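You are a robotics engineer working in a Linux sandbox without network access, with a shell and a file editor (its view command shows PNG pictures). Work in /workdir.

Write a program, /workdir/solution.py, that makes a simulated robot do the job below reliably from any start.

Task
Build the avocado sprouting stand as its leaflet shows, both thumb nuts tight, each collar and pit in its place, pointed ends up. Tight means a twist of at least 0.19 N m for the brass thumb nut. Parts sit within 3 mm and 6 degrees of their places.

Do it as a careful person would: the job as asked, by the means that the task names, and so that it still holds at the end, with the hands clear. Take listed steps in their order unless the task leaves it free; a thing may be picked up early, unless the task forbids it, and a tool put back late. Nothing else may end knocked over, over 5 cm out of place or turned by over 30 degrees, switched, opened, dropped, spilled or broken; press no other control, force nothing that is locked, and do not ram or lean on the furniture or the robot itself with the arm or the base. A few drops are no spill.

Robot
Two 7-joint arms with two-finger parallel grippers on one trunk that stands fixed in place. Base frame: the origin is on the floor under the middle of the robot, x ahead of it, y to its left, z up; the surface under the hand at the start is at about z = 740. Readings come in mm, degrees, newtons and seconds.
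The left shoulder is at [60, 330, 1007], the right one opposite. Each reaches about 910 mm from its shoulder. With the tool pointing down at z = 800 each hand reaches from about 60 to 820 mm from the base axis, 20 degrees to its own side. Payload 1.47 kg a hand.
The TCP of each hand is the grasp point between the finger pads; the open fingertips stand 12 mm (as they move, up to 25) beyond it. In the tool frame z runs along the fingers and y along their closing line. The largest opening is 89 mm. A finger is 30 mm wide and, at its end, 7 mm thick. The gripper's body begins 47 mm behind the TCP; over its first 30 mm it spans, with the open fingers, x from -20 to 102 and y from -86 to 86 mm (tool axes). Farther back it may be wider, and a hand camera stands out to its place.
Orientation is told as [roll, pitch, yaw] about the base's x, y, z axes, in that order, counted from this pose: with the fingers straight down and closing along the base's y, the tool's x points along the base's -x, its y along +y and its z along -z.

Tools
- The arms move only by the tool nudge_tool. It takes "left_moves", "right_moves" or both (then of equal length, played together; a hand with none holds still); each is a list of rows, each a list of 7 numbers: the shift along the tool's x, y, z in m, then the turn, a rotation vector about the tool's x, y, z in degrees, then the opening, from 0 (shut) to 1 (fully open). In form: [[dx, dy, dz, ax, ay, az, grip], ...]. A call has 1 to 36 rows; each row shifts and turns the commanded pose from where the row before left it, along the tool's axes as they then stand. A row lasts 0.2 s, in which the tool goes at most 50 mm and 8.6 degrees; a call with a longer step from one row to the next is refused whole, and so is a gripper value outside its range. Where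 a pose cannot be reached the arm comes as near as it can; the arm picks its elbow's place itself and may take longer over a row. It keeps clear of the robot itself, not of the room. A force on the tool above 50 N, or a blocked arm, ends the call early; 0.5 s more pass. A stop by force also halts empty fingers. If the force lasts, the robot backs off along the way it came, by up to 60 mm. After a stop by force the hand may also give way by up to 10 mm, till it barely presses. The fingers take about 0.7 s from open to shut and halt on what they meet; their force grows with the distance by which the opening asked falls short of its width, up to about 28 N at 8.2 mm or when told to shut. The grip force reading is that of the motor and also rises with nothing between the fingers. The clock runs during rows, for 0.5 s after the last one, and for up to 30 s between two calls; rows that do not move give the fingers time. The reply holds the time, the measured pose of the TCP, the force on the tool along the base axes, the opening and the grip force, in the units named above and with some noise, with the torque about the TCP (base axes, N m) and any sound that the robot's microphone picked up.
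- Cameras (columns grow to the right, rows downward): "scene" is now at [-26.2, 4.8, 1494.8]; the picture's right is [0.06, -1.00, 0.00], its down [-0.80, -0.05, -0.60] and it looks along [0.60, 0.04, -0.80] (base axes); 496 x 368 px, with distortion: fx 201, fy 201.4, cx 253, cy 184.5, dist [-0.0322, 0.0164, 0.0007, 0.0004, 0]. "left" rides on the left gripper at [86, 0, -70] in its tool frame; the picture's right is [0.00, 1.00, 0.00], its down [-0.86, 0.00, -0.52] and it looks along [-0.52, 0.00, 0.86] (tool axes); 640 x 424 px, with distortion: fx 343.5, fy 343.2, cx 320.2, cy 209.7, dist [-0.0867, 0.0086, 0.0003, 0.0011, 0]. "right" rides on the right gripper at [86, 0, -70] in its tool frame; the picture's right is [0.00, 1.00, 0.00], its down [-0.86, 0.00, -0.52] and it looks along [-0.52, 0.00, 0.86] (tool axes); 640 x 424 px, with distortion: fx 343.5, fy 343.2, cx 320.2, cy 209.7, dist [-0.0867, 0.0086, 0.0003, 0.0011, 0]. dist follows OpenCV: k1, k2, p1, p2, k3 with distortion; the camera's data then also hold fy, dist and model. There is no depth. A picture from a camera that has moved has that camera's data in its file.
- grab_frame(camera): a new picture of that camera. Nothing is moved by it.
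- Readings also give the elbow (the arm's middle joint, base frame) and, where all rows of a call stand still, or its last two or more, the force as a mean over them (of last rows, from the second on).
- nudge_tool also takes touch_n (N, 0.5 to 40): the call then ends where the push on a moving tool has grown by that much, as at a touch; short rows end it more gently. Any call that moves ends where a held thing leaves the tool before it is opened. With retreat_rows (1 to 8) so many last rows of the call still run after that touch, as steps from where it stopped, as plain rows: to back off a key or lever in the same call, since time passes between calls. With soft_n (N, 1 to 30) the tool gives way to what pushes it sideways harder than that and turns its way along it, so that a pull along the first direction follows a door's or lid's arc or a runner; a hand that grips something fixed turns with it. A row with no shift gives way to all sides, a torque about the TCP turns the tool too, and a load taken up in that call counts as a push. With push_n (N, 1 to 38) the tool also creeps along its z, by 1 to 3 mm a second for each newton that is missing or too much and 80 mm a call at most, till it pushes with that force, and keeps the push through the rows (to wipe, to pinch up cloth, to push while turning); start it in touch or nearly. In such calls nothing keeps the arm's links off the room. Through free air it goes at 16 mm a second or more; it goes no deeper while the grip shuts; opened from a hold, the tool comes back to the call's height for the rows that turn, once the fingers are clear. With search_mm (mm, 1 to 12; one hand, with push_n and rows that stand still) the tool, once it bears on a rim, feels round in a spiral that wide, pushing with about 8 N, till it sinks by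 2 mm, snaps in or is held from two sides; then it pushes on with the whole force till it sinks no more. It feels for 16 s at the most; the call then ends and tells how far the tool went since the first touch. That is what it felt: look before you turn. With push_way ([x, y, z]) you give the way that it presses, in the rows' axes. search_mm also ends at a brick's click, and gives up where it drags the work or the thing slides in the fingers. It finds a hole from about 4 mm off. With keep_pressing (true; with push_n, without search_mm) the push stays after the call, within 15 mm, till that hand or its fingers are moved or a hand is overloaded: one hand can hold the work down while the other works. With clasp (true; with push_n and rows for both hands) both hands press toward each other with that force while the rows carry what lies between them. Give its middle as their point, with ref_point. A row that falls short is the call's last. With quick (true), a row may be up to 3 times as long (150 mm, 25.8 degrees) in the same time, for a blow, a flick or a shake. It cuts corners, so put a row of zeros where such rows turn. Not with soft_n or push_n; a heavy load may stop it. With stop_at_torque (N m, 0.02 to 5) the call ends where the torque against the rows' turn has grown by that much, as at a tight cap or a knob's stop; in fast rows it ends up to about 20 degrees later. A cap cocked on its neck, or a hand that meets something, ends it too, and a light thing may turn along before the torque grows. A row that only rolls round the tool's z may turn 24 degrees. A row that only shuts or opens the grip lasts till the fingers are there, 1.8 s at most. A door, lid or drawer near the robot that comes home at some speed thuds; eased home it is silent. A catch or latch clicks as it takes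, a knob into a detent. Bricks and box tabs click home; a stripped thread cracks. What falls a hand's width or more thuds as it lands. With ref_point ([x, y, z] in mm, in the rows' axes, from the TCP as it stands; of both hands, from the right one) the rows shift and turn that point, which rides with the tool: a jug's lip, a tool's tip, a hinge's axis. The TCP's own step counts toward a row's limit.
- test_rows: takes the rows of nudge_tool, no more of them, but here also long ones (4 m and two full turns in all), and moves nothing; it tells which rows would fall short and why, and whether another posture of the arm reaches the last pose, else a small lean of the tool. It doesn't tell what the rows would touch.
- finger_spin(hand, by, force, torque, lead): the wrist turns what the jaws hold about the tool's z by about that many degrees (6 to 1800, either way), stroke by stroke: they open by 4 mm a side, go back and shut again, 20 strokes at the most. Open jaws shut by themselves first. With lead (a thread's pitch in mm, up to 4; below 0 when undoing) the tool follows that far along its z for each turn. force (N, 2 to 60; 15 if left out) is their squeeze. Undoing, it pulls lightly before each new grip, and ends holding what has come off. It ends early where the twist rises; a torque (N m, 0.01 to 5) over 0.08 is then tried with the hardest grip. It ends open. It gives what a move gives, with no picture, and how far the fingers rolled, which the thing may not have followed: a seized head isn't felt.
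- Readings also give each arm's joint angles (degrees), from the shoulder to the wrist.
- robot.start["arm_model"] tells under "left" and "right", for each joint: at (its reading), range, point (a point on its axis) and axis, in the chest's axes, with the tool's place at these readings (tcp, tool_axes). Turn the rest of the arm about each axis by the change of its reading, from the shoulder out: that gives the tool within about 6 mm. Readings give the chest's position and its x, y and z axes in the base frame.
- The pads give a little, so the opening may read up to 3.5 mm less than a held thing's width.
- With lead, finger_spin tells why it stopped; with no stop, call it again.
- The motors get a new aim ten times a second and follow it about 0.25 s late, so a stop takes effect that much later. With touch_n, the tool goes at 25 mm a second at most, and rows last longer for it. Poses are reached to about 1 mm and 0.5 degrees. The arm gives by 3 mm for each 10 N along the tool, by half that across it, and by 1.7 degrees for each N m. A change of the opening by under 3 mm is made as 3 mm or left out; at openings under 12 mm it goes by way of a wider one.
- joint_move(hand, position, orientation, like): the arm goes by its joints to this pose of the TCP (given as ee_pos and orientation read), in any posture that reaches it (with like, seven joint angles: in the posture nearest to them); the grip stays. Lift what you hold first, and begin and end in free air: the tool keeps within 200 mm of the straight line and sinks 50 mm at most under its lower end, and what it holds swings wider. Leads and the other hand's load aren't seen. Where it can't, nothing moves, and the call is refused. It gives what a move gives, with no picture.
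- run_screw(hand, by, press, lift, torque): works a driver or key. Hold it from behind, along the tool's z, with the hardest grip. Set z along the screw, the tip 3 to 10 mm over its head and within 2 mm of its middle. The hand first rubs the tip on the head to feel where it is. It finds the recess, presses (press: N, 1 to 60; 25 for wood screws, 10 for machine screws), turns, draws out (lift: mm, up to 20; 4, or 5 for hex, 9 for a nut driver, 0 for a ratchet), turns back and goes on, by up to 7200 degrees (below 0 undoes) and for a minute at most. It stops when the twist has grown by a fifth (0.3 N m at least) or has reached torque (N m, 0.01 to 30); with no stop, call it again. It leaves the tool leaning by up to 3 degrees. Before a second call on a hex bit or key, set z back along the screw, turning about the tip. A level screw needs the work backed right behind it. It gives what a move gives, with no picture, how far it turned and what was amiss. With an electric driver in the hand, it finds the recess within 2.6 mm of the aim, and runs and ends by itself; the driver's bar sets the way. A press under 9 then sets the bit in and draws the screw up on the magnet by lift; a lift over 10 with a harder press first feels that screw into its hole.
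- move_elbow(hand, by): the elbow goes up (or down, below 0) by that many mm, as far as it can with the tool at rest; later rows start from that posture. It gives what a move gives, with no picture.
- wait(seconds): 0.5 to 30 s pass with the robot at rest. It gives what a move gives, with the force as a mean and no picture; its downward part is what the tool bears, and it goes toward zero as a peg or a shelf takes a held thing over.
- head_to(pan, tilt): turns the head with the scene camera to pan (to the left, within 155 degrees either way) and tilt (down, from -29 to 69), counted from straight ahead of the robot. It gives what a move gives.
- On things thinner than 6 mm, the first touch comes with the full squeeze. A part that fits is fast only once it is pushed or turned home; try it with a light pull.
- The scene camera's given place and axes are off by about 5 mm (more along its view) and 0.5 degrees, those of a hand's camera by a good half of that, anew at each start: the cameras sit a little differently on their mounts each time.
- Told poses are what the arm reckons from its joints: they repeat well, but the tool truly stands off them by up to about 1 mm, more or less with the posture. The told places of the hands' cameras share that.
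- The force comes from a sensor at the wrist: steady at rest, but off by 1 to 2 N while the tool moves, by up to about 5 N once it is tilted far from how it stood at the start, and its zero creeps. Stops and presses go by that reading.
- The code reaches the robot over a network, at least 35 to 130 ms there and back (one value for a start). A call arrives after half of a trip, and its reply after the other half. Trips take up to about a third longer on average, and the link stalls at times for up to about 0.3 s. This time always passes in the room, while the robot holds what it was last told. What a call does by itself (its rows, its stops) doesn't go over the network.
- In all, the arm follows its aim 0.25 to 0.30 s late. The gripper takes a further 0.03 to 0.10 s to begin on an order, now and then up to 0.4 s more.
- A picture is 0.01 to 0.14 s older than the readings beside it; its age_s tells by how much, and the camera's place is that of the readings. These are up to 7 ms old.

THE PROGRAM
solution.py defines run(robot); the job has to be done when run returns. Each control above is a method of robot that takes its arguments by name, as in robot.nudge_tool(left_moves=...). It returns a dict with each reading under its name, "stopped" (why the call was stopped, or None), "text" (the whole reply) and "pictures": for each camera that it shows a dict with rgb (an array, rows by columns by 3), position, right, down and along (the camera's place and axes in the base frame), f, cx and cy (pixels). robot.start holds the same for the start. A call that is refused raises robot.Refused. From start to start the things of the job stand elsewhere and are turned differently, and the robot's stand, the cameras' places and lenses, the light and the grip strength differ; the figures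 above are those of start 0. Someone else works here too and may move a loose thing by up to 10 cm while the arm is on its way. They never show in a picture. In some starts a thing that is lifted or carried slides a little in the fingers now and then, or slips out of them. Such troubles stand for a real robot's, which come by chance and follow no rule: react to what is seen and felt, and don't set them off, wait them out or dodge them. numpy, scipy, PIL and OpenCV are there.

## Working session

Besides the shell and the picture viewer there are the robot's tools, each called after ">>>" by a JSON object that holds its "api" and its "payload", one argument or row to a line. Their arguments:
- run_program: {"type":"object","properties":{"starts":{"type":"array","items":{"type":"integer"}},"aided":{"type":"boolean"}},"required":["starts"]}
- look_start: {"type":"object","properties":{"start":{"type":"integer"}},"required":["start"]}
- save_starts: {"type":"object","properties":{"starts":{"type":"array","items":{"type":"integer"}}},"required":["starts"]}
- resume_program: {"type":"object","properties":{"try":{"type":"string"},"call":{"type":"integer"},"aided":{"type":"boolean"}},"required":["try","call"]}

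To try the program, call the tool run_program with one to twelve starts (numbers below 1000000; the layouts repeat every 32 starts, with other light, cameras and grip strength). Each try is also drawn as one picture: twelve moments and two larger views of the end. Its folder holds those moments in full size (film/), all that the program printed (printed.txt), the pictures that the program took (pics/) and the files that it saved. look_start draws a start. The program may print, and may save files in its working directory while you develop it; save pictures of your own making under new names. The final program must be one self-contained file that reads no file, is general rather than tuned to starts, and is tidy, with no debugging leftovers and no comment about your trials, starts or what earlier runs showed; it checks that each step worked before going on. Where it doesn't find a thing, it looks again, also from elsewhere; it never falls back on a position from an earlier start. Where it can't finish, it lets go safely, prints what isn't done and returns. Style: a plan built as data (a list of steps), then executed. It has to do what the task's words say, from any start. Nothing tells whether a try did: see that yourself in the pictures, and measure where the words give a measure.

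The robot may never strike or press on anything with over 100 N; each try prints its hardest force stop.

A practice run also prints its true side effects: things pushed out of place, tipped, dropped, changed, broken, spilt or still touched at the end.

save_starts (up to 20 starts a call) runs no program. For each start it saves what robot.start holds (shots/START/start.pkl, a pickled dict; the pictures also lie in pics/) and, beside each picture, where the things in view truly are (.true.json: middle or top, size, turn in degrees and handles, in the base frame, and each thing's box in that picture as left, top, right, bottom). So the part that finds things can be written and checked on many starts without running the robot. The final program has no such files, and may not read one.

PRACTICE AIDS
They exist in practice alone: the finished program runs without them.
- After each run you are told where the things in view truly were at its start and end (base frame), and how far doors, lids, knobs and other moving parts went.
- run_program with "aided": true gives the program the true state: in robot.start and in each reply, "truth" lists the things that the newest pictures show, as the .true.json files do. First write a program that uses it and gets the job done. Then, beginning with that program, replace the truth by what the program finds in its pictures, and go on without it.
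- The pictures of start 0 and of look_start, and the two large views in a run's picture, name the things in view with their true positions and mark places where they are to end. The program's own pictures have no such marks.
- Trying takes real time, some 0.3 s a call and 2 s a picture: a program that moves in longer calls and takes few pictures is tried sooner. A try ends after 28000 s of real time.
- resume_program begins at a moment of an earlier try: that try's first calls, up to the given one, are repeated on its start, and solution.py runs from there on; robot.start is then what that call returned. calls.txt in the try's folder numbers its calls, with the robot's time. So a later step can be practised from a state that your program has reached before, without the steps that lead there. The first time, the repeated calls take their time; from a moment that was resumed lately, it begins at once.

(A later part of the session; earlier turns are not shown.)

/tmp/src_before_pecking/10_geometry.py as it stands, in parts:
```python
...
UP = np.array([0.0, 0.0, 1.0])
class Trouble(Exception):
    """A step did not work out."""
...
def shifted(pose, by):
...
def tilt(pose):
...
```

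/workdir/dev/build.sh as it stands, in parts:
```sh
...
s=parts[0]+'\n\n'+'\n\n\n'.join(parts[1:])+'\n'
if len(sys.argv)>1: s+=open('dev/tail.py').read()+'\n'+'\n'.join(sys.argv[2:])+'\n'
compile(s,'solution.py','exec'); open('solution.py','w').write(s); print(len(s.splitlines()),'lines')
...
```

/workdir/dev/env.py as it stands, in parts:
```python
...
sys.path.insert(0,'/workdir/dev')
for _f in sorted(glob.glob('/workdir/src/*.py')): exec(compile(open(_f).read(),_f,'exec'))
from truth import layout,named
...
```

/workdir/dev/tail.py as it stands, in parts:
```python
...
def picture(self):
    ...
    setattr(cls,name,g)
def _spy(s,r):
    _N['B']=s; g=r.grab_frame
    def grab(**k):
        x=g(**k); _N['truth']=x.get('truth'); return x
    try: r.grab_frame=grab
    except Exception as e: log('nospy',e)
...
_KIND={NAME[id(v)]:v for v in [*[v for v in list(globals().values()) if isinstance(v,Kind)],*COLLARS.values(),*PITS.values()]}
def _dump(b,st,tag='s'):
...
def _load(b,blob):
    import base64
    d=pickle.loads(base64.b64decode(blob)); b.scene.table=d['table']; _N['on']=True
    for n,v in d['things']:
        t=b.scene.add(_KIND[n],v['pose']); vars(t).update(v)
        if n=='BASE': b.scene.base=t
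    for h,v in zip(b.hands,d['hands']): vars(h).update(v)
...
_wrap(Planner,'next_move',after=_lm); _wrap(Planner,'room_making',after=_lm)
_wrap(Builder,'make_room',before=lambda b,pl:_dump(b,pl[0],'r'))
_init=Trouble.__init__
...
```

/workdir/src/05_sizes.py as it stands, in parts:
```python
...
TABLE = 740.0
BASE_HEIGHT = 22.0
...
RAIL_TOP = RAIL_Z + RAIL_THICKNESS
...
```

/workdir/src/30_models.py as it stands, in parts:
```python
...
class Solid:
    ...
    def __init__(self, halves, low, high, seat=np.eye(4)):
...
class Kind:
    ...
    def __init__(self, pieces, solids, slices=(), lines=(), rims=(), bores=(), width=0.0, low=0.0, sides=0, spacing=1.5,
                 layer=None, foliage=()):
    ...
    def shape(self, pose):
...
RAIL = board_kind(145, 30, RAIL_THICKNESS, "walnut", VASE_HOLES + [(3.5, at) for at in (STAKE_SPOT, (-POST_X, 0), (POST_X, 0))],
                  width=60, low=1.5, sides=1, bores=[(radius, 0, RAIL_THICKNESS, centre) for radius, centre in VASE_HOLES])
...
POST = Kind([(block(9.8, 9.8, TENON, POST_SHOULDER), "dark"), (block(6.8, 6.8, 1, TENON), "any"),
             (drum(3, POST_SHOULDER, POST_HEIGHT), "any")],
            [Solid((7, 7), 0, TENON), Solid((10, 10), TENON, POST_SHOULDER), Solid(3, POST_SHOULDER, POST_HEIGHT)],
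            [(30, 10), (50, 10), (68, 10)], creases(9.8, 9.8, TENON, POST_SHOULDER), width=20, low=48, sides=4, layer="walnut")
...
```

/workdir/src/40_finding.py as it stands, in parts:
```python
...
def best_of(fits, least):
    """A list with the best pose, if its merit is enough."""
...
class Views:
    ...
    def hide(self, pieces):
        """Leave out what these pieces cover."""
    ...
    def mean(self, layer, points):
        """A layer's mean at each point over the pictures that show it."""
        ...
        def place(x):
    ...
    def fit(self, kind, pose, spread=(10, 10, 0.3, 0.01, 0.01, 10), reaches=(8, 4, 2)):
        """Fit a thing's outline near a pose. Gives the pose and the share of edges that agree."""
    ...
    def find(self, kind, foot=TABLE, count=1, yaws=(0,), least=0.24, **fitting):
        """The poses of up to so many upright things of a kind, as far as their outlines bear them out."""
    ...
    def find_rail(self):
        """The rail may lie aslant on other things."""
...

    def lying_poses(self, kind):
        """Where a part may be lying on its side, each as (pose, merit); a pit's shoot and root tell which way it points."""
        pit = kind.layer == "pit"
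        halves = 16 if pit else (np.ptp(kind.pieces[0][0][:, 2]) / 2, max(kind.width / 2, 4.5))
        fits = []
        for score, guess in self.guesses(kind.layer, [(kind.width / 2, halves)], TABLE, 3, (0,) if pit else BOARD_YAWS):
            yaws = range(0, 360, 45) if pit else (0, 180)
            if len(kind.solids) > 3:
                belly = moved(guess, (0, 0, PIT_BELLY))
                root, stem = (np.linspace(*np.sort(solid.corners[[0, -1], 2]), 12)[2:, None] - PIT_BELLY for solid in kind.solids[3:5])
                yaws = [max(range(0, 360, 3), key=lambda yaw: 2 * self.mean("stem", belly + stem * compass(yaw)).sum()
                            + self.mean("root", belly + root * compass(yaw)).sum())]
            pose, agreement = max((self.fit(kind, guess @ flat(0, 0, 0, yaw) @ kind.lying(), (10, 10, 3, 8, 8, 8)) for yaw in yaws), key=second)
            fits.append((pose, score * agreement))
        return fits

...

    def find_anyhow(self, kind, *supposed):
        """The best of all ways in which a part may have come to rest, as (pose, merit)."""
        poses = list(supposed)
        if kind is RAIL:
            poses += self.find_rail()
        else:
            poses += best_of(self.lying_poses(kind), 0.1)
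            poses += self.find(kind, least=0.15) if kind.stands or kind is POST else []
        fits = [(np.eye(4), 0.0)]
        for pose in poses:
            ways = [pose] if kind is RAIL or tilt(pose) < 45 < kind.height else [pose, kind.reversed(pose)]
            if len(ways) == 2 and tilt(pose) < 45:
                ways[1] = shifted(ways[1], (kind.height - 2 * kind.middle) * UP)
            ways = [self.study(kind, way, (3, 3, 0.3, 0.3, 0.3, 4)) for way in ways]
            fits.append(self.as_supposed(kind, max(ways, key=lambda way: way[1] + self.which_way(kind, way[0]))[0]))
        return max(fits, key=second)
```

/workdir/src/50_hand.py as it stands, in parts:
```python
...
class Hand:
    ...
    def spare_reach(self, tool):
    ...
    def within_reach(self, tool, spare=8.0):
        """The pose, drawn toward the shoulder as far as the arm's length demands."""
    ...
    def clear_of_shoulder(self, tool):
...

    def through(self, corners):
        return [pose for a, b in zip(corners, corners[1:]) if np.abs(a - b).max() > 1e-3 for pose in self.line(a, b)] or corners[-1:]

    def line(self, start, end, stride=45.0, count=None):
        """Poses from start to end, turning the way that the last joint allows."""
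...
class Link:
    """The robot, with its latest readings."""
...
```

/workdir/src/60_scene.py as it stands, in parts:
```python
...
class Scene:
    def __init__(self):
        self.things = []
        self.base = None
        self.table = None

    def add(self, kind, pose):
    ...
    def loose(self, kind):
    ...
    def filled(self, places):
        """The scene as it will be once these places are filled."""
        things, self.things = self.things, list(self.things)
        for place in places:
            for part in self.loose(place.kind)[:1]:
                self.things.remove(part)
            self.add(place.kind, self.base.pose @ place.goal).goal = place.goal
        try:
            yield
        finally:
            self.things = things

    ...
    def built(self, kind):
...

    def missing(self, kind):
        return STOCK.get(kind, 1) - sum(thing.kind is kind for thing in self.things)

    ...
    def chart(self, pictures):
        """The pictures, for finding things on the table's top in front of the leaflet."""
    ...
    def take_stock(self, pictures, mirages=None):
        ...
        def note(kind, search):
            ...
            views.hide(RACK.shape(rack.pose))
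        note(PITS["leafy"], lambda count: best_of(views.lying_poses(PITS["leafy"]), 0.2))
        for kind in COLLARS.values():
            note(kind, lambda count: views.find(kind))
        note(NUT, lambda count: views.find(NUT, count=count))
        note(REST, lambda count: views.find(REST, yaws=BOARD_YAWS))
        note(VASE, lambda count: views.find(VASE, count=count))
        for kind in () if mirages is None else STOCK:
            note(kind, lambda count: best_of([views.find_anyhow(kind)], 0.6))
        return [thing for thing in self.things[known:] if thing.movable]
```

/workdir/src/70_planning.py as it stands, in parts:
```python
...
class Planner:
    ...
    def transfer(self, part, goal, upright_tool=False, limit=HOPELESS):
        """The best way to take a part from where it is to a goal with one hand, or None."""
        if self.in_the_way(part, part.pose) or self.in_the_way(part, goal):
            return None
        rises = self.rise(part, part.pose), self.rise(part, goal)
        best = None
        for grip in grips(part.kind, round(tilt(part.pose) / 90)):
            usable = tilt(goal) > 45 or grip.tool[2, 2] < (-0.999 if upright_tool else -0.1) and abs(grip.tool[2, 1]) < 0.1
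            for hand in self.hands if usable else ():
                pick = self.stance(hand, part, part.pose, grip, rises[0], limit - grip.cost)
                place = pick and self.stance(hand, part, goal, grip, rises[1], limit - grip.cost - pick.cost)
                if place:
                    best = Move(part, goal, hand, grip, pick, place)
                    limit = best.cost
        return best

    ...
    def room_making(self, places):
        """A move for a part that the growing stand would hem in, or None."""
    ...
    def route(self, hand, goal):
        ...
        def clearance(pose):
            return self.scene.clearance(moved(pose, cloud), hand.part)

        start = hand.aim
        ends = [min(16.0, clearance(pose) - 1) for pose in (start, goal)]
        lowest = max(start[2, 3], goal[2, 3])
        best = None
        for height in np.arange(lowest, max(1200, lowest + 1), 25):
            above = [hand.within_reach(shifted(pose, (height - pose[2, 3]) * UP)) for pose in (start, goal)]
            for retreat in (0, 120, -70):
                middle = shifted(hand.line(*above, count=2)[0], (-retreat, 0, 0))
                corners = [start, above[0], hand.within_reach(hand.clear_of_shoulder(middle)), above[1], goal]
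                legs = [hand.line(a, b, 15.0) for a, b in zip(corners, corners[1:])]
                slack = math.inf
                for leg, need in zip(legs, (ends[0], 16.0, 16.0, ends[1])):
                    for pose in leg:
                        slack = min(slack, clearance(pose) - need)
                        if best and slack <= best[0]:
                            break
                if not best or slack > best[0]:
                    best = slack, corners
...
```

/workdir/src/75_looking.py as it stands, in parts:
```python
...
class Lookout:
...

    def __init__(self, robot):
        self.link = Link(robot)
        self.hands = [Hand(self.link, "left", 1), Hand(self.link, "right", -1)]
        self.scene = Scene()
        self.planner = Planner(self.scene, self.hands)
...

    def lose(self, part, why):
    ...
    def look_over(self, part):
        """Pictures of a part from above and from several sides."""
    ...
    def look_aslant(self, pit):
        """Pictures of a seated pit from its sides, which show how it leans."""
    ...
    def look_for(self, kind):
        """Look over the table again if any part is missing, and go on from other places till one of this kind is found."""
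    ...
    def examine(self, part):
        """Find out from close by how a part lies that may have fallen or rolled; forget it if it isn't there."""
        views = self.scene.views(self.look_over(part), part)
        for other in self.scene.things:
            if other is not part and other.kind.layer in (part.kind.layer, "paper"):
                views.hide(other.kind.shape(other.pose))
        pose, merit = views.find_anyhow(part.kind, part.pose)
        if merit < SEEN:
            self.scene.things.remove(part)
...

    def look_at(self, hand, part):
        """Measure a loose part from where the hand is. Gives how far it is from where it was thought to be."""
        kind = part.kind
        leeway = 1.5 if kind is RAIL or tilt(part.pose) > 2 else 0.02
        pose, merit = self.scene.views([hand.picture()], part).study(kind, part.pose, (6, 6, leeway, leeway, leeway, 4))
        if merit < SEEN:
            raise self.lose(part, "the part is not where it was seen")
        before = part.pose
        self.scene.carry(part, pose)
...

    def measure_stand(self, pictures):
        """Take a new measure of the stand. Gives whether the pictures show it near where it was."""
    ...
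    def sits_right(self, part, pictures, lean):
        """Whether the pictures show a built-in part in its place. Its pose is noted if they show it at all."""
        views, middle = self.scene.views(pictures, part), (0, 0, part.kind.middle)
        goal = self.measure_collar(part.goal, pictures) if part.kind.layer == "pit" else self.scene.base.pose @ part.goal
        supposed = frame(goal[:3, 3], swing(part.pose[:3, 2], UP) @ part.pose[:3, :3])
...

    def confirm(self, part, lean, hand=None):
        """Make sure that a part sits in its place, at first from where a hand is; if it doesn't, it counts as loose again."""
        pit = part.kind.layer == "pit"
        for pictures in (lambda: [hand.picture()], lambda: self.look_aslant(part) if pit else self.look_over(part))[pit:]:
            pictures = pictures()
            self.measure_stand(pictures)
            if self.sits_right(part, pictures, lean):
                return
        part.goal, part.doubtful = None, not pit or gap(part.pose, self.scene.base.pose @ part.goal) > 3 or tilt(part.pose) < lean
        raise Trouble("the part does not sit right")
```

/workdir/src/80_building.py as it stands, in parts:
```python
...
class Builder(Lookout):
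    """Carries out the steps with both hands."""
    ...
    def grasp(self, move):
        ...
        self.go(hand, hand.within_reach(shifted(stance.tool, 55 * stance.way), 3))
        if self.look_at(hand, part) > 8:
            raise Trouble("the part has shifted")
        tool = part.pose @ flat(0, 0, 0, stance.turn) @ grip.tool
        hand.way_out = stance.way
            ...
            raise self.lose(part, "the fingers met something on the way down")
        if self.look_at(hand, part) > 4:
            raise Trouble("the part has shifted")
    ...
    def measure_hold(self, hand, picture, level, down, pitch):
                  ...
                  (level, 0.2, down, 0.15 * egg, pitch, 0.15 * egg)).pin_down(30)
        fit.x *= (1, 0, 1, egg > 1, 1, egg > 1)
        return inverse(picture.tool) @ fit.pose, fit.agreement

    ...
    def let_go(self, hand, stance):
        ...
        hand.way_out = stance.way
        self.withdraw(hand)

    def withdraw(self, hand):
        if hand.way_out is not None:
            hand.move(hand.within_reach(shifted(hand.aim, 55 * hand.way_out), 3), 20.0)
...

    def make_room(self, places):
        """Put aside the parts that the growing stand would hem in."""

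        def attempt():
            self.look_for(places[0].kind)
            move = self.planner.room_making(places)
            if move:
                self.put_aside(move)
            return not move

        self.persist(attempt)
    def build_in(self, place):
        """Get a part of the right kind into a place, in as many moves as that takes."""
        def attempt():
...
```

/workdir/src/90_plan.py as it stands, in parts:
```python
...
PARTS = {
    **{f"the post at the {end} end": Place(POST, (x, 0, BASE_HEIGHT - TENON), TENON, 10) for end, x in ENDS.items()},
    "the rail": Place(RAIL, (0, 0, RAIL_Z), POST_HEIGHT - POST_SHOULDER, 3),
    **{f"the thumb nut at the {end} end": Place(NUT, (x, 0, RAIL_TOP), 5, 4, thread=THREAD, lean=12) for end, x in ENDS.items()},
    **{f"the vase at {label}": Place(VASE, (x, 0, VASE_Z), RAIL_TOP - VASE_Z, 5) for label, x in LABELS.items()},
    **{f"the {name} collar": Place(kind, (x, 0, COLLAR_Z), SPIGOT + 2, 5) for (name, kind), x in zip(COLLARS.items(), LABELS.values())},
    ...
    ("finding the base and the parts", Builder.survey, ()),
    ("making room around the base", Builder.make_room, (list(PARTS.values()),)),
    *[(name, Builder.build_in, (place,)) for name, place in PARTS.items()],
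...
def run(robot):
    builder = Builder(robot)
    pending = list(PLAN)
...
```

```bash
cd /workdir; sed -n '/^STEP 13 /,$p' runs/017_start100/log.txt | cut -c1-200 | head -48; sed -n '1,/^STEP 1 /p' runs/017_start100/log.txt | cut -c1-200 | sed -n '/MOVE RACK/,$p' | head -52
```

```text
STEP 13 the leafy pit t1373.3 cpu 130
  MOVE leafy [356.8 184.6 758.8] left final=True to [638.5 -62.9 852.5] cost 66 [-89. -33.  -0.] c15 [172.  60.   0.] c51
  #495 t1382 l nudge_ n34  p[356.1 223.3 822.7] a[-89.5 -33.3   0.2] F[-0.8 -0.2 -0.3] w56.7  q[ -7 -12  10 160  55  45  49]
    study leafy p[149] ag1.97 at[356.8 184.6 758.4] d[ 0.   0.  -0.4] r[-0.4  0.   0.3]
  #497 t1384 l nudge_ n1  p[356.6 223.2 807.1] a[-88.9 -33.8  -0.2] F[-0.6 -0.2 -0.3] w56.7  
  #498 t1386 l nudge_ n1 {'touch_n': 6} p[355.9 222.7 766.9] a[-89.  -33.8  -0.2] F[-0.8 -0.3 -0.3] w56.7  
    study leafy p[150] ag1.48 at[356.6 183.  759. ] d[-0.3 -1.6  0.6] r[-0.9 -0.1 -1.5]
  #500 t1387 l nudge_ n2  p[356.9 222.9 768.6] a[-88.9 -33.4  -0. ] F[-0.5 -0.1  3.9] w34.8  
    hold p151 (1.5, 0.05, 0.05) ag0.98 [ 1.1 -0.   0.   0.2  0.  -2.2]
    hold p151 (0.05, 5, 3) ag0.98 [ 0.  -0.  -0.2  0.1  1.   0. ]
  #502 t1388 l nudge_ n1  p[355.6 223.  777. ] a[-88.9 -33.3  -0.2] F[-0.9 -0.3 -0.9] w34.8  
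  #503 t1394 l nudge_ n24  p[625.6 -62.7 952.7] a[171.6  61.1  -0.7] F[-0.8 -0.3 -0.9] w34.8  q[  14   26   29  106 -106   36  114]
    hold p152 (0.05, 5, 3) ag1.00 [-0.   0.  -0.1 -0.   0.1 -0.1]
    hold p152 (4, 5, 6) ag1.00 [-0.3  0.  -0.2  0.   1.1 -0.1]
    meas STAND p[152] ag0.66 at[634.9  15.6 740. ] d[-0.1  0.7  0. ] r[-0.   0.  -0.1]
  #505 t1395 l nudge_ n1  p[625.4 -60.6 952.8] a[171.6  61.   -0.7] F[-0.5 -0.3 -0.9] w34.8  
  #506 t1399 l nudge_ n14 {'touch_n': 4} p[625.1 -60.2 896.7] a[172.2  61.1  -0.7] F[-0.7 -0.4 -0.9] w34.8  q[  16   32   27  106 -114   39  123]
  #507 t1400 l nudge_ n3  p[625.2 -61.2 892. ] a[172.1  61.1  -0.7] F[-0.7 -0.4 -1.1] w34.8  
  #508 t1401 l nudge_ n3  p[625.1 -60.3 891.9] a[172.   61.2  -0.1] F[-0.7 -0.3 -1.1] w34.8  
  #509 t1402 l nudge_ n3  p[625.1 -60.6 892.3] a[171.6  61.   -0.7] F[-0.7 -0.4 -1.1] w34.8  
  #510 t1404 l nudge_ n3  p[625.4 -60.8 892.1] a[172.2  61.1  -0.8] F[-0.6 -0.3 -0.9] w34.8  
POISE True [-0.12, -0.01, 1.73] lean [ 0.1 -0.1] seat [638.  -62.4 852.5] nominal [-0.3 -0.1]
  #511 t1405 l nudge_ n2  p[625.4 -60.7 892. ] a[172.2  61.1  -0.8] F[-0.5 -0.2 -0.6] w56.4  
  #512 t1406 l nudge_ n3  p[578.5 -54.3 919.3] a[172.2  61.2  -0.6] F[-0.6 -0.4 -0.7] w56.4  
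  #513 t1411 l nudge_ n18  p[ 340.2  471.1 1068.9] a[-159.9   14.9    0.3] F[-0.6 -0.5 -0.7] w56.4  q[ 10 -52 -25 141 -23  74  15]
  #514 t1416 r nudge_ n23  p[639.8 -62.9 961.5] a[-45.2 -20.1  -0.2] F[0.  0.6 1.1] w88.9  q[  48   32  -23   80   -8   65 -103]
  #516 t1423 r nudge_ n32  p[638.7 -63.7 961.8] a[ 94.8 -20.3   0. ] F[-0.1  0.6  1.1] w88.9  q[ 48  37 -44  78  46  76  83]
    meas STAND p[153, 154] ag0.82 at[634.5  16.  740. ] d[-0.4  0.4 -0. ] r[ 0.   0.  -0.1]
    study leafy p[153, 154] ag1.82 at[636.2 -60.9 852.8] d[-1.6  1.2  0.3] r[ 4.3  5.7 -0. ]
SITS leafy False 2 [-1.6  0.9  0.2] tilt 7.1 [ 5.7 -4.3] TRUE t7 [642.0, -63.0, 893.0]
TROUBLE the part does not sit right
  MOVE leafy [636.2 -60.9 852.8] right final=True to [637.8 -61.9 852.5] cost 82 [171.  44.  -4.] c32 [-163.   50.   -0.] c30
  #518 t1435 r nudge_ n18  p[595.1 -60.8 933.7] a[170.8  43.5  -3.9] F[-0.1  0.7  1.1] w56.7  q[ 93  24 -67 126 -24   9  67]
    study leafy p[155] ag1.97 at[635.9 -60.1 852. ] d[-0.3  0.8 -0.8] r[ 0.  -0.1 -0. ]
  #520 t1436 r nudge_ n1  p[605.3 -60.  923.1] a[170.7  43.5  -3.8] F[-0.2  0.6  1. ] w56.4  
  #521 t1439 r nudge_ n1 {'touch_n': 6} p[632.7 -62.  893.7] a[171.1  43.9  -3.9] F[-0.1  0.5  1.1] w56.7  
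    study leafy p[156] ag0.00 at[635.9 -60.1 852. ] d[0. 0. 0.] r[0. 0. 0.]
TROUBLE the part is not where it was seen
  #523 t1440 r nudge_ n3  p[594.9 -60.2 934.2] a[171.1  43.9  -4. ] F[0.  0.5 0.8] w56.4  
  #524 t1444 r nudge_ n16  p[ 338.9 -469.  1071. ] a[160.   15.2   0.1] F[0.3 0.7 0.7] w56.4  q[ 124   49 -162  141   20   73  -26]
  #525 t1446 l nudge_ n5  p[ 432.6  440.5 1044.9] a[-179.9   31.     0.1] F[-0.8 -0.3 -0.8] w88.4  
  #527 t1448 l nudge_ n9  p[ 723.9  440.3 1046.5] a[180.   30.9  -0.2] F[-0.5 -0.1 -0.6] w88.4  q[ 34  26 -55  92  39  46 -34]
  #529 t1451 l nudge_ n9  p[ 672.3  160.1 1045.3] a[180.   31.   -0.3] F[-0.8 -0.2 -0.6] w88.4  q[ 78  24 -70 103  22  39   3]
  #531 t1453 l nudge_ n7  p[ 432.   161.6 1045.5] a[179.9  31.1   0.2] F[-0.8  0.  -1.1] w88.4  
  #533 t1455 l nudge_ n9  p[ 339.7  470.8 1069.9] a[-160.    14.8    0.5] F[-0.7 -0.2 -0.7] w88.4  q[ 124   49 -162  141   21   73  -26]
  #534 t1457 r nudge_ n5  p[ 412.  -329.6 1046.4] a[-180.    31.1    0.2] F[0.  0.5 1.2] w88.9  
  #535 t1461 r joint_ n0  p[ 411.4 -329.9 1045.1] a[-179.9   31.     0.3] F[0.2 0.3 1.2] w88.4  
  #536 t1463 r nudge_ n5  p[ 432.5 -440.3 1045.7] a[179.8  30.9  -0.5] F[0.  0.4 0.9] w88.4  
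  MOVE RACK [ 753.6 -265.3  740.7] right final=False to [ 713.6 -265.3  740.7] cost 80 [-82.  -0.   0.] c5 [-82.  -0.   0.] c3
  #40 t107 l nudge_ n14  p[ 338.8  470.1 1069.2] a[-159.9   14.9    0.3] F[-0.1 -0.5 -0.3] w88.9  q[ 126   48 -163  141   19   72  -25]
  #41 t113 r nudge_ n21  p[ 754.  -265.5  859.7] a[-82.2   0.2  -0.1] F[ 0.1  0.1 -0.3] w72.8  q[-13  62  42  49 -37  79 -79]
    study RACK p[17] ag1.28 at[ 753.6 -265.4  740.8] d[-0.  -0.1  0. ] r[-0.  -0.   0.1]
  #43 t114 r nudge_ n1  p[ 753.2 -265.   842.5] a[-82.2   0.2  -0.1] F[-0.1  0.   0. ] w72.8  
  #44 t117 r nudge_ n1 {'touch_n': 6} p[ 753.  -265.8  802.6] a[-82.2   0.2  -0.1] F[ 0.  -0.1  0.1] w72.8  
    study RACK p[18] ag1.08 at[ 753.4 -265.5  740.8] d[-0.1 -0.1  0. ] r[ 0.  -0.  -0.3]
  #46 t118 r nudge_ n2  p[ 753.3 -265.6  803.1] a[-82.1   0.2  -0.1] F[-0.3 -0.1  1. ] w52.0  
  #47 t121 r nudge_ n10 {'touch_n': 15} p[ 713.2 -266.4  803. ] a[-82.1   0.2  -0.1] F[ 0.  -1.1  0.5] w52.0  q[-22  56  44  73 -39  66 -73]
  #48 t122 r nudge_ n2  p[ 712.8 -265.9  802.6] a[-82.1   0.2  -0.1] F[ 0.2 -0.1 -0.2] w72.8  
  #49 t123 r nudge_ n3  p[ 712.3 -266.2  857.5] a[-82.1   0.2  -0.1] F[ 0.   0.1 -0.4] w72.8  
    study RACK p[19] ag1.22 at[ 713.9 -266.8  740.8] d[ 0.5 -0.5  0. ] r[ 0.  -0.   0.3]
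  #51 t126 r nudge_ n3  p[ 746.8 -209.8  860.8] a[-70.1  -0.3   0.2] F[ 0.   0.  -0.2] w88.9  
  #53 t130 r nudge_ n15  p[ 747.9 -208.   850. ] a[-169.8   -0.1    0.1] F[ 0.   0.1 -0.4] w88.9  q[ -4  60  31  50 -27  76  10]
  #55 t134 r nudge_ n16  p[ 747.4 -207.7  839.5] a[90.1  0.   0. ] F[ 0.  -0.1 -0.1] w88.9  q[  2  58  16  52 -14  72 106]
    study leafy p[20, 21, 22] ag1.67 at[ 804.2 -244.   757.9] d[ 0.1  0.2 -0.2] r[-0.8 -0.3  0.5]
    study leafy p[20, 21, 22] ag0.94 at[ 792.4 -210.2  757.9] d[-0.6  2.  -0. ] r[-0.2 -0.1 -0.2]
    study leafy p[20, 21, 22] ag1.69 at[ 804.2 -244.   757.9] d[0. 0. 0.] r[-0. -0.  0.]
    study leafy p[20, 21, 22] ag1.75 at[ 804.2 -244.   758.8] d[0.  0.1 0.9] r[-2.2 -0.8  0.2]
    study leafy p[20, 21, 22] ag1.75 at[ 804.2 -244.   758.8] d[ 0.  0. -0.] r[-0. -0.  0.]
    study leafy p[20, 21, 22] ag0.95 at[ 792.1 -210.3  756.6] d[-0.6  1.8 -0.3] r[ 0.2  0.  -0.6]
    study leafy p[20, 21, 22] ag1.75 at[ 804.2 -244.   758.8] d[0. 0. 0.] r[-0.  0.  0.]
    study leafy p[20, 21, 22] ag1.76 at[ 804.2 -244.   758.8] d[0. 0. 0.] r[-0. -0.  0.]
EXAMINED leafy True [ 804.2 -244.   758.8] [-0.3  0.9 -0.1] TRUE t93 [789.0, -207.0, 755.0]
  MOVE leafy [ 804.2 -244.   758.8] right final=False to [360.  183.  757.5] cost 148 [-38.  -3.  15.] c27 [-59.   5.   9.] c2
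  #57 t162 r nudge_ n32  p[ 753.3 -217.3  864.1] a[144.1  -0.7   3.5] F[-0.3  0.1 -0.2] w47.6  q[  6  72  20  21 -20  92  49]
TROUBLE the right hand did not get to its pose (out of reach)
  MOVE leafy [ 804.2 -244.   758.8] right final=False to [360.  183.  757.5] cost 148 [-38.  -3.  15.] c27 [-59.   5.   9.] c2
  #58 t188 r nudge_ n13  p[ 411.9 -328.8 1046.4] a[-179.7   31.     0.4] F[-0.1  0.   0. ] w47.6  q[ -5 -50   4 155   6  44  -4]
  #59 t189 r joint_ n0  p[ 411.8 -329.6 1045.4] a[-179.9   30.9   -0.2] F[-0.2  0.   0. ] w47.6  
  #60 t196 r nudge_ n25  p[ 805.2 -240.4  834.6] a[-38.2  -3.4  15.3] F[0.  0.1 0.1] w47.6  q[   9   58   -9   55   20   56 -146]
    study leafy p[23] ag1.66 at[ 803.6 -243.8  759.2] d[-0.6  0.2  0.4] r[-0.2 -0.1  0.2]
  #62 t197 r nudge_ n1  p[ 804.  -239.3  820.4] a[-38.2  -3.4  15.4] F[-0.2 -0.1  0.2] w47.6  
  #63 t200 r nudge_ n1 {'touch_n': 6} p[ 803.2 -239.3  777.2] a[-37.6  -3.4  15.4] F[-0.1 -0.2  0.3] w47.6  
    study leafy p[24] ag1.67 at[ 803.8 -243.4  758.8] d[ 0.2  0.4 -0.4] r[0.3 0.1 0.3]
  #65 t201 r nudge_ n2  p[ 803.2 -239.2  777.2] a[-37.6  -3.4  15.4] F[-0.2 -0.1  0.5] w35.1  
    hold p25 (1.5, 0.05, 0.05) ag0.77 [-1.2  0.  -0.   1.1 -0.  -2.9]
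    hold p25 (0.05, 5, 3) ag0.72 [ 0.   0.  -0.1 -0.1 -0.6 -0. ]
  #67 t203 r nudge_ n1  p[ 803.1 -239.3  787.3] a[-37.7  -3.4  15.4] F[-0.2 -0.5 -0.2] w35.1  
  #68 t208 r nudge_ n20  p[363.1 186.9 794.8] a[-62.1   4.8   9.1] F[-0.1 -0.2 -0.3] w35.1  q[ 66  31  -7 108   6  31 -62]
    hold p26 (0.05, 5, 3) ag0.75 [ 0.  -0.  -0.1  0.1 -0.5  0. ]
    hold p26 (4, 5, 6) ag0.74 [ 0.3  0.  -0.7 -0.4 -2.7  0.2]
    home [364.  187.4 765.9]
  #70 t210 r nudge_ n2  p[363.7 187.4 789.6] a[-62.1   4.8   9.2] F[ 0.  -0.2 -0.1] w35.1  
  #71 t212 r nudge_ n15 {'touch_n': 3} p[363.4 187.1 775.7] a[-62.2   5.    9.3] F[-0.4 -0.2 -0.2] w35.1 STOP row 9: touch q[ 66  33  -7 108   6  29 -62]
LOWER leafy True pecks 0 [-0.6 -0.3  9.8] tilt 0.1
  #72 t214 r nudge_ n2  p[363.7 187.6 775.7] a[-62.1   4.9   9.2] F[-0.4 -0.2 -0.1] w56.7  
  #73 t215 r nudge_ n3  p[364.2 186.8 830.4] a[-62.2   4.9   9.3] F[-0.3 -0.1 -0.2] w56.7  
  #74 t222 r nudge_ n24  p[ 340.2 -469.5 1069.3] a[160.   15.   -0.1] F[ 0.1 -0.1  0.2] w56.7  q[ 16 -54 -28 140 -27  76  19]
  #75 t223 l nudge_ n5  p[ 411.9  330.4 1046.8] a[-179.7   30.9    0.2] F[-0.6  0.1 -0.4] w88.9  
  #76 t230 l joint_ n0  p[ 412.5  330.1 1046. ] a[-179.8   30.7   -0.2] F[-0.5  0.4 -0.5] w88.9  
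  #77 t234 l nudge_ n21  p[359.  227.5 839.7] a[60.9  0.2 -0.1] F[-0.6 -0.3 -0.8] w88.9  q[ 40 -19 -23 158 -11  40 -92]
```

```bash
cd /workdir; sed -n '/^STEP 1 /,/^STEP 2 /p' runs/017_start96/log.txt | cut -c1-200 | sed -n '51,100p'; python dev/show.py 017_start100 2 1 152 153 155 156 -o
```

```text
    study BASE p[37] ag1.92 at[647.8  29.3 740. ] d[ 0.6 -0.1  0. ] r[0. 0. 0.]
  #100 t200 l nudge_ n2  p[644.9 109.4 757.2] a[-88.8  -0.1   0.2] F[-1.6  1.1  2.7] w83.9  
  #101 t201 l nudge_ n5 {'touch_n': 15} p[663.3 109.2 755.9] a[-89.1   0.1  -0.8] F[-2.6 -0.7  1.2] w83.9  
  #102 t202 l nudge_ n2  p[665.3 109.1 756.9] a[-88.6   0.1  -0.2] F[-0.1  0.2  0.3] w88.9  
  #103 t204 l nudge_ n3  p[664.8 109.6 811.8] a[-88.6   0.1  -0.2] F[0.  0.  0.3] w88.9  
    meas BASE p[38] ag0.97 at[664.4  29.2 740. ] d[-0.  0.  0.] r[0. 0. 0.]
    study BASE p[38] ag1.95 at[664.4  29.2 740. ] d[-1.8  0.2  0. ] r[ 0.  -0.  -0.3]
  #105 t209 l nudge_ n18  p[ 339.4  470.  1068.3] a[-159.9   15.     0.1] F[-0.1 -0.1  0.1] w88.9  q[  7 -51 -23 141 -21  73  14]
  #106 t211 r nudge_ n5  p[ 411.6 -328.7 1046.3] a[180.   31.    0.4] F[ 0.4 -0.2 -0.6] w88.9  
  #107 t215 r joint_ n0  p[ 411.2 -330.4 1046. ] a[179.9  31.1   0.1] F[ 0.  -0.4 -0.8] w88.9  
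  #108 t220 r nudge_ n24  p[588.1 -60.9 819.9] a[-53.1   0.3  -0.1] F[ 0.   0.  -0.3] w88.9  q[  33   33   -7   96    6   51 -104]
  #110 t224 r nudge_ n15  p[588.1 -60.8 820.6] a[-153.2    0.2    0.1] F[-0.1  0.  -0.2] w88.9  q[ 48  35 -25  96  18  52 -11]
  #112 t228 r nudge_ n15  p[588.5 -60.8 820.2] a[107.   0.   0.] F[-0.1  0.1 -0.1] w88.9  q[ 62  42 -44  95  34  57  80]
    study POST p[39, 40, 41] ag1.40 at[587.6 -16.5 749.6] d[ 0.1 -0.4 -0.1] r[ 0.7 -0.5 -0.2]
    study POST p[39, 40, 41] ag1.12 at[ 591.5 -104.7  750. ] d[ 0.2 -0.7 -0.1] r[ 0.5 -0.5 -0.1]
    study POST p[39, 40, 41] ag1.41 at[587.6 -16.5 749.6] d[-0.  0. -0.] r[ 0. -0.  0.]
    study POST p[39, 40, 41] ag1.41 at[587.6 -16.5 749.9] d[ 0. -0. -0.] r[ 0.3 -0.3 -0. ]
    study POST p[39, 40, 41] ag1.42 at[587.6 -16.5 749.8] d[ 0.  -0.2  0. ] r[ 0.  -0.2  0.1]
    study POST p[39, 40, 41] ag1.12 at[ 591.4 -104.7  749.7] d[ 0.  -0.5 -0.1] r[-0.1 -0.3  0.1]
    study POST p[39, 40, 41] ag1.42 at[587.6 -16.5 749.8] d[-0.  0. -0.] r[-0. -0. -0.]
    study POST p[39, 40, 41] ag1.41 at[587.6 -16.5 749.8] d[ 0. -0. -0.] r[ 0.1 -0.2 -0. ]
EXAMINED POST True [587.6 -16.5 749.8] [ 0. -1. -0.] TRUE t90 [590.0, -62.0, 750.0]
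  MOVE POST [587.6 -16.5 749.8] right final=True to [ 666.4 -100.7  747. ] cost 96 [-87.  30.   1.] c68 [ 91. -60.   0.] c28
  #114 t237 r nudge_ n23  p[589.8 -89.4 824.5] a[-87.1  30.    0.8] F[-0.6 -0.5 -0.3] w32.0  q[  10   28    7  108   39   43 -106]
    study POST p[42] ag1.54 at[587.4 -16.4 752.7] d[-0.1  0.2  0.8] r[ 2.6 -1.2  0.1]
  #116 t238 r nudge_ n1  p[590.1 -89.6 809.3] a[-86.8  32.7   2. ] F[-0.2 -0.2  0.2] w32.0  
  #117 t241 r nudge_ n1 {'touch_n': 6} p[590.8 -90.5 771.7] a[-86.9  32.6   2. ] F[-0.4 -1.   0.2] w32.0 STOP row 1: touch 
TROUBLE the fingers met something on the way down
  #118 t242 r nudge_ n3  p[589.6 -90.8 826.6] a[-86.9  32.6   2. ] F[-0.7 -0.3  0.1] w32.0  
  #119 t248 r nudge_ n22  p[ 340.7 -469.2 1069.4] a[160.1  14.7  -0.1] F[ 0.5 -0.2 -0.2] w32.0  q[-32 -45   3 142   5  69 -11]
  #120 t249 l nudge_ n5  p[ 432.6  440.  1045.6] a[-179.8   31.2    0.1] F[-0.3  0.1  0.6] w88.9  
  #122 t252 l nudge_ n9  p[ 722.3  441.1 1045.1] a[-179.9   30.7    0.3] F[-0.4  0.2  0.9] w88.9  q[ 30  24 -50  93  36  45 -32]
  #124 t255 l nudge_ n9  p[ 671.9  161.5 1044.9] a[-179.9   30.8    0.1] F[-0.3  0.   0.2] w88.9  q[ 72  19 -61 104  13  38   9]
  #126 t258 l nudge_ n7  p[ 431.5  158.7 1044.2] a[180.   31.2  -0.2] F[0.  0.1 0.2] w88.9  
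  #128 t261 l nudge_ n9  p[ 339.1  470.3 1069.6] a[-160.1   14.9    0.3] F[-0.6  0.   0.6] w88.9  q[ 49 -74 -38 137 -48  96  41]
  #129 t262 r nudge_ n5  p[ 433.2 -438.9 1046.6] a[-179.9   31.1    0.4] F[-0.1 -0.4 -1. ] w88.9  
  #131 t265 r nudge_ n9  p[ 722.7 -440.4 1044. ] a[-180.    30.9    0. ] F[ 0.   0.5 -1.2] w88.9  q[-14  17   3  95   7  38 -15]
  #133 t267 r nudge_ n9  p[ 672.5 -161.4 1044.8] a[179.8  30.9  -0.1] F[ 0.5 -0.9 -1. ] w88.9  q[ 10  10   8 103 -17  38  28]
  #135 t270 r nudge_ n7  p[ 432.  -160.1 1045. ] a[180.   31.   -0.2] F[ 0.4 -0.4 -1.1] w88.9  
STOCK [('LEAFLET', 806, 38, 740), ('BASE', 664, 29, 740), ('HOLDER', 404, 177, 740), ('RACK', 742, -261, 740), ('bare', 741, -251, 788), ('sprouted', 744, -311, 788), ('STAKE', 746, -346, 752), ('whit
  #137 t280 r nudge_ n15  p[590.8 -60.  822.5] a[107.    0.1  -0.2] F[-0.3  0.6 -0.3] w88.9  q[  9  35  22  96 -16  52 110]
  #139 t283 r nudge_ n15  p[589.  -62.6 820.4] a[-153.2    0.     0. ] F[ 0.  -0.1 -0.2] w88.9  q[ -5  40  39  95 -30  56  18]
  #141 t287 r nudge_ n15  p[589.5 -63.1 820.4] a[-53.   -0.    0.2] F[-0.2 -0.1 -0.6] w88.9  q[-16  49  56  94 -45  62 -74]
    study POST p[51, 52, 53] ag1.38 at[587.2 -16.5 749.9] d[-0.2 -0.6 -0.4] r[0.6 0.5 0.1]
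    study POST p[51, 52, 53] ag1.07 at[ 591.2 -104.6  750.1] d[-0.2 -0.8 -0.4] r[0.2 0.5 0.1]
    study POST p[51, 52, 53] ag1.38 at[587.2 -16.5 749.9] d[ 0.  0. -0.] r[0. 0. 0.]
    study POST p[51, 52, 53] ag1.38 at[587.2 -16.5 750.2] d[ 0. -0.  0.] r[ 0.3  0.5 -0. ]
    study POST p[51, 52, 53] ag1.38 at[587.2 -16.5 750. ] d[ 0.  -0.4  0.1] r[0.2 0.6 0. ]
    study POST p[51, 52, 53] ag1.09 at[ 591.2 -104.6  749.9] d[ 0.1 -0.6  0. ] r[-0.1  0.6 -0. ]
    study POST p[51, 52, 53] ag1.38 at[587.2 -16.5 750. ] d[-0.  0.  0.] r[ 0.  0. -0.]
```

View /workdir/pics/m.png

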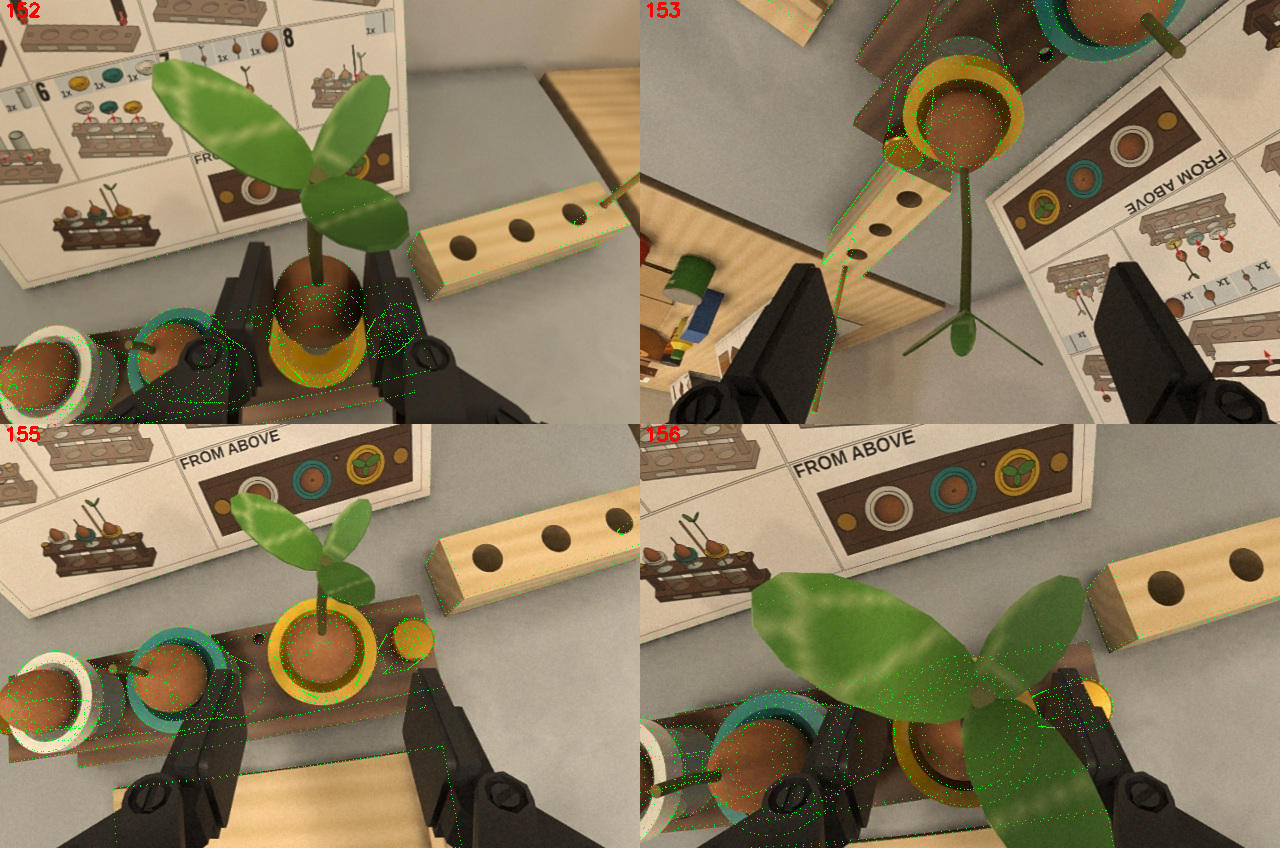

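```bash
cd /workdir
cat > dev/ed.py <<'E'
def sub(f,a,b,n=1):
    f=[x for x in __import__('glob').glob('/workdir/src/*.py') if x.split('/')[-1].startswith(f)][0] if not f.startswith(('/','dev')) else f
    s=open(f).read(); assert s.count(a)>=1,(f,a); assert n==0 or s.count(a)==1,('many',f,a); open(f,'w').write(s.replace(a,b))
E
python - <<'E'
exec(open('/workdir/dev/ed.py').read())
# routes within reach
sub('50','''    def through(self, corners):
        return [pose for a, b in zip(corners, corners[1:]) if np.abs(a - b).max() > 1e-3 for pose in self.line(a, b)] or corners[-1:]
''','''    def leg(self, start, end, stride):
        """Like line, but drawn in wherever the wrist would swing out of the arm's reach."""
        spare = min(15.0, self.spare_reach(start), self.spare_reach(end))
        return [self.within_reach(pose, spare) for pose in self.line(start, end, stride)]

    def through(self, corners):
        legs = [self.leg(a, b, 42.0) for a, b in zip(corners, corners[1:]) if np.abs(a - b).max() > 1e-3]
        return sum(legs, []) or corners[-1:]
''')
sub('70',"legs = [hand.line(a, b, 15.0) for","legs = [hand.leg(a, b, 15.0) for")
sub('70',"above = [hand.within_reach(shifted(pose, (height - pose[2, 3]) * UP)) for pose in (start, goal)]","above = [hand.within_reach(shifted(pose, (height - pose[2, 3]) * UP), 15 * (height > pose[2, 3])) for pose in (start, goal)]")
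sub('70',"hand.within_reach(hand.clear_of_shoulder(middle))","hand.within_reach(hand.clear_of_shoulder(middle), 15)")
# second look
sub('75','''        """Measure a loose part from where the hand is. Gives how far it is from where it was thought to be."""
        kind = part.kind
        leeway = 1.5 if kind is RAIL or tilt(part.pose) > 2 else 0.02
''','''        """Measure a loose part from where the hand is. Gives how far it is from where it was thought to be, or None if unseen."""
        kind = part.kind
        leeway = 0.02 if kind is not RAIL and tilt(part.pose) < 2 else 1.5 if kind is RAIL or kind.layer == "pit" else 0.4
''')
sub('75','''            raise self.lose(part, "the part is not where it was seen")
''','''            return None
''')
sub('80','''        if self.look_at(hand, part) > 8:
            raise Trouble("the part has shifted")
''','''        shift = self.look_at(hand, part)
        if shift is None:
            raise self.lose(part, "the part is not where it was seen")
        if shift > 8:
            raise Trouble("the part has shifted")
''')
sub('80','''        if self.look_at(hand, part) > 4:''','''        if (self.look_at(hand, part) or 0) > 4:''')
sub('80','''        self.withdraw(hand)
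        self.look_at(hand, board)
''','''        self.withdraw(hand)
        if self.look_at(hand, board) is None:
            raise self.lose(board, "the board is not where it was slid to")
''')
sub('80','''        fit.x *= (1, 0, 1, egg > 1, 1, egg > 1)
''','''        fit.x *= np.array((1, 0, 1, egg > 1, 1, egg > 1)) * (fit.agreement > 0.25)
''')
# occupant
sub('80','''        def attempt():
            self.look_for(place.kind)
            parts = self.scene.loose(place.kind)
''','''        def attempt():
            if self.scene.occupant(place):
                self.confirm(self.scene.occupant(place), place.lean)
                return True
            self.look_for(place.kind)
            parts = self.scene.loose(place.kind)
''')
sub('80','''        for place in places:
            try:
                self.confirm(next(thing for thing in self.scene.things if thing.goal is place.goal), 6.0)
            except Trouble:
                self.build_in(place)
''','''        for place in places:
            try:
                self.confirm(self.scene.occupant(place), 5.5)
            except Trouble:
                self.build_in(place)
''')
sub('75','''        for pictures in (lambda: [hand.picture()], lambda: self.look_aslant(part) if pit else self.look_over(part))[pit:]:
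            pictures = pictures()
            self.measure_stand(pictures)
            if self.sits_right(part, pictures, lean):
                return
''','''        if hand and not pit and self.sits_right(part, [hand.picture()], lean):
            return
        if self.sits_right(part, self.look_aslant(part) if pit else self.look_over(part), lean):
            return
''')
sub('75','''        views, middle = self.scene.views(pictures, part), (0, 0, part.kind.middle)
''','''        self.measure_stand(pictures)
        views, middle = self.scene.views(pictures, part), (0, 0, part.kind.middle)
''')
sub('60','''    def __init__(self):
        self.things = []
''','''    def __init__(self, places=()):
        self.places = places
        self.things = []
''')
sub('60','''    def missing(self, kind):''','''    def occupant(self, place):
        return next((thing for thing in self.things if thing.goal is place.goal), None)

    def search(self, views, kind, *supposed):
        """The likeliest pose of a part that may have fallen anywhere, also onto the stand or into it, as (pose, merit)."""
        seats = [self.base.pose @ place.goal for place in self.places if place.kind.layer == kind.layer and not self.occupant(place)]
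        levels = (0, BASE_HEIGHT, RAIL_TOP)[:2 + len(self.built(RAIL))]
        for thing in self.things:
            if thing.kind.layer in (kind.layer, "paper") and not any(thing.pose is pose for pose in supposed):
                views.hide(thing.kind.shape(thing.pose))
        return views.find_anyhow(kind, TABLE + np.array(levels), [*supposed, *seats])

    def missing(self, kind):''')
sub('60',"note(kind, lambda count: best_of([views.find_anyhow(kind)], 0.6))","note(kind, lambda count: best_of([self.search(self.chart(pictures), kind)], 0.6))")
sub('75','''        views = self.scene.views(self.look_over(part), part)
        for other in self.scene.things:
            if other is not part and other.kind.layer in (part.kind.layer, "paper"):
                views.hide(other.kind.shape(other.pose))
        pose, merit = views.find_anyhow(part.kind, part.pose)
''','''        pose, merit = self.scene.search(self.scene.views(self.look_over(part), part), part.kind, part.pose)
''')
sub('75','''    def __init__(self, robot):
        self.link = Link(robot)''','''    def __init__(self, robot, places):
        self.link = Link(robot)''')
sub('75',"self.scene = Scene()","self.scene = Scene(places)")
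sub('90',"builder = Builder(robot)","builder = Builder(robot, list(PARTS.values()))")
sub('90','''Builder.make_room, (list(PARTS.values()),)),''','''Builder.make_room, ()),''')
sub('80','''    def make_room(self, places):''','''    def make_room(self):''')
sub('80','''            self.look_for(places[0].kind)
            move = self.planner.room_making(places)''','''            self.look_for(self.scene.places[0].kind)
            move = self.planner.room_making(self.scene.places)''')
sub('40','''    def lying_poses(self, kind):''','''    def lying_poses(self, kind, foot=TABLE):''')
sub('40','''[(kind.width / 2, halves)], TABLE, 3,''','''[(kind.width / 2, halves)], foot, 3,''')
sub('40','''    def find_anyhow(self, kind, *supposed):
        """The best of all ways in which a part may have come to rest, as (pose, merit)."""
        poses = list(supposed)
        if kind is RAIL:
            poses += self.find_rail()
        else:
            poses += best_of(self.lying_poses(kind), 0.1)
            poses += self.find(kind, least=0.15) if kind.stands or kind is POST else []
''','''    def find_anyhow(self, kind, levels, supposed):
        """The best of all ways in which a part may have come to rest, on these levels or as supposed, as (pose, merit)."""
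        poses = [pose for pose in supposed if self.mean("any", pose[None, :3, 3])[0] > 0.5]
        if kind is RAIL:
            poses += self.find_rail()
        for foot in () if kind is RAIL else levels:
            poses += best_of(self.lying_poses(kind, foot), 0.1)
            poses += self.find(kind, foot, least=0.15) if kind.stands or kind is POST else []
''')
sub('dev/tail.py',"def _spy(s,r):","def _spy(s,r,*a):")
sub('dev/tail.py',"before=lambda b,pl:_dump(b,pl[0],'r')","before=lambda b:_dump(b,b.scene.places[0],'r')")
sub('dev/tail.py',"t=b.scene.add(_KIND[n],v['pose']); vars(t).update(v)","t=b.scene.add(_KIND[n],v['pose']); vars(t).update(v)\n        if t.goal is not None: t.goal=[p.goal for p in PARTS.values() if p.kind is t.kind and np.allclose(p.goal,t.goal)][0]")
E
cat src/25_colour.py
```

```text
# ---------------------------------------------------------------- colours


def ramp(values, zero, one):
    return np.clip((values - zero) / (one - zero), 0.0, 1.0)


def tone(picture):
    """Redness, blueness and lightness (all logarithmic), counted from the table top's colour in this picture."""
    logs = np.log(picture.smooth + 8)
    values = np.dstack([logs[..., 0] - logs[..., 1], logs[..., 2] - logs[..., 1], logs[..., 1]])
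    rows, columns = np.mgrid[2:values.shape[0]:5, 2:values.shape[1]:5]
    spots = picture.on_level(np.dstack([columns, rows]), TABLE)
    some = cv2.blur(values, (3, 3))[rows, columns]
    grey = ((np.abs(some[..., :2] - (-0.01, -0.04)).max(2) < 0.14) & (picture.clear[rows, columns] > 0)
            & (some[..., 2] > math.log(55)) & (some[..., 2] < math.log(240)))
    near = grey & (spots[..., 0] > 240) & (spots[..., 0] < 800) & (np.abs(spots[..., 1]) < 560)
    some = some[near if near.sum() > 150 else grey]
    if len(some) < 20:
        return values - (-0.01, -0.04, 5.0)
    counts, reds, blues = np.histogram2d(some[:, 0], some[:, 1], 50, [[-0.25, 0.25]] * 2)
    i, j = np.unravel_index(ndimage.gaussian_filter(counts, 1.5).argmax(), counts.shape)
    return values - np.median(some[np.hypot(some[:, 0] - reds[i] - 0.005, some[:, 1] - blues[j] - 0.005) < 0.04], 0)


def by_tone(rule):
    return lambda picture: rule(*cv2.split(picture.layer("tone")))


LAYERS = {
    "tone": tone,
    "dark": by_tone(lambda red, blue, light: -1.5 * light),
    "black": by_tone(lambda red, blue, light: ramp(light, -0.5, -1.1)),
    "warm": by_tone(lambda red, blue, light: ramp(red, 0.02, 0.2)),
    "walnut": by_tone(lambda red, blue, light: ramp(red, 0.06, 0.18) * ramp(blue + 0.9 * red, -0.14, -0.05)
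                      * ramp(light, 0.25, 0.0)),
    "pine": by_tone(lambda red, blue, light: ramp(blue, -0.12, -0.24) * ramp(blue, -0.7, -0.55)
                    * ramp(blue + 1.3 * red, 0.03, -0.04) * ramp(red, -0.02, 0.04)),
    "paper": by_tone(lambda red, blue, light: cv2.morphologyEx(ramp(light, 0.08, 0.32) * ramp(blue, -0.25, -0.15),
                                                               cv2.MORPH_CLOSE, np.ones((5, 5)))),
    "table": by_tone(lambda red, blue, light: ramp(np.hypot(red, 0.6 * blue), 0.1, 0.06) * ramp(light, -0.7, -0.5)),
    "brass": by_tone(lambda red, blue, light: ramp(blue, -0.35, -0.7) * ramp(red, -0.05, 0.03)),
    "yellow": by_tone(lambda red, blue, light: ramp(blue, -0.35, -0.65) * ramp(red, -0.05, 0.03)),
    "teal": by_tone(lambda red, blue, light: ramp(red, -0.15, -0.42) * ramp(blue, -0.3, -0.15)),
    "white": by_tone(lambda red, blue, light: ramp(light, -0.05, 0.3) * ramp(np.hypot(red - 0.02, blue + 0.03), 0.17, 0.09)),
    "glass": by_tone(lambda red, blue, light: ramp(-red - 0.6 * blue, 0.005, 0.08) * ramp(-red - 0.6 * blue, 0.35, 0.25)
                     * ramp(red, 0.06, 0.02)),
    "pit": by_tone(lambda red, blue, light: ramp(red, 0.2, 0.34) * ramp(blue, -0.22, -0.34) * ramp(blue, -0.75, -0.6)),
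    "stem": by_tone(lambda red, blue, light: ramp(red, 0.12, 0.04) * ramp(blue, -0.08, -0.3) * ramp(light, 0.1, -0.15)),
    "root": by_tone(lambda red, blue, light: ramp(blue, -0.06, -0.16) * ramp(light, -0.4, -0.1) * ramp(red, 0.2, 0.14)),
    "bamboo": by_tone(lambda red, blue, light: ramp(blue, -0.15, -0.5)),
}
```

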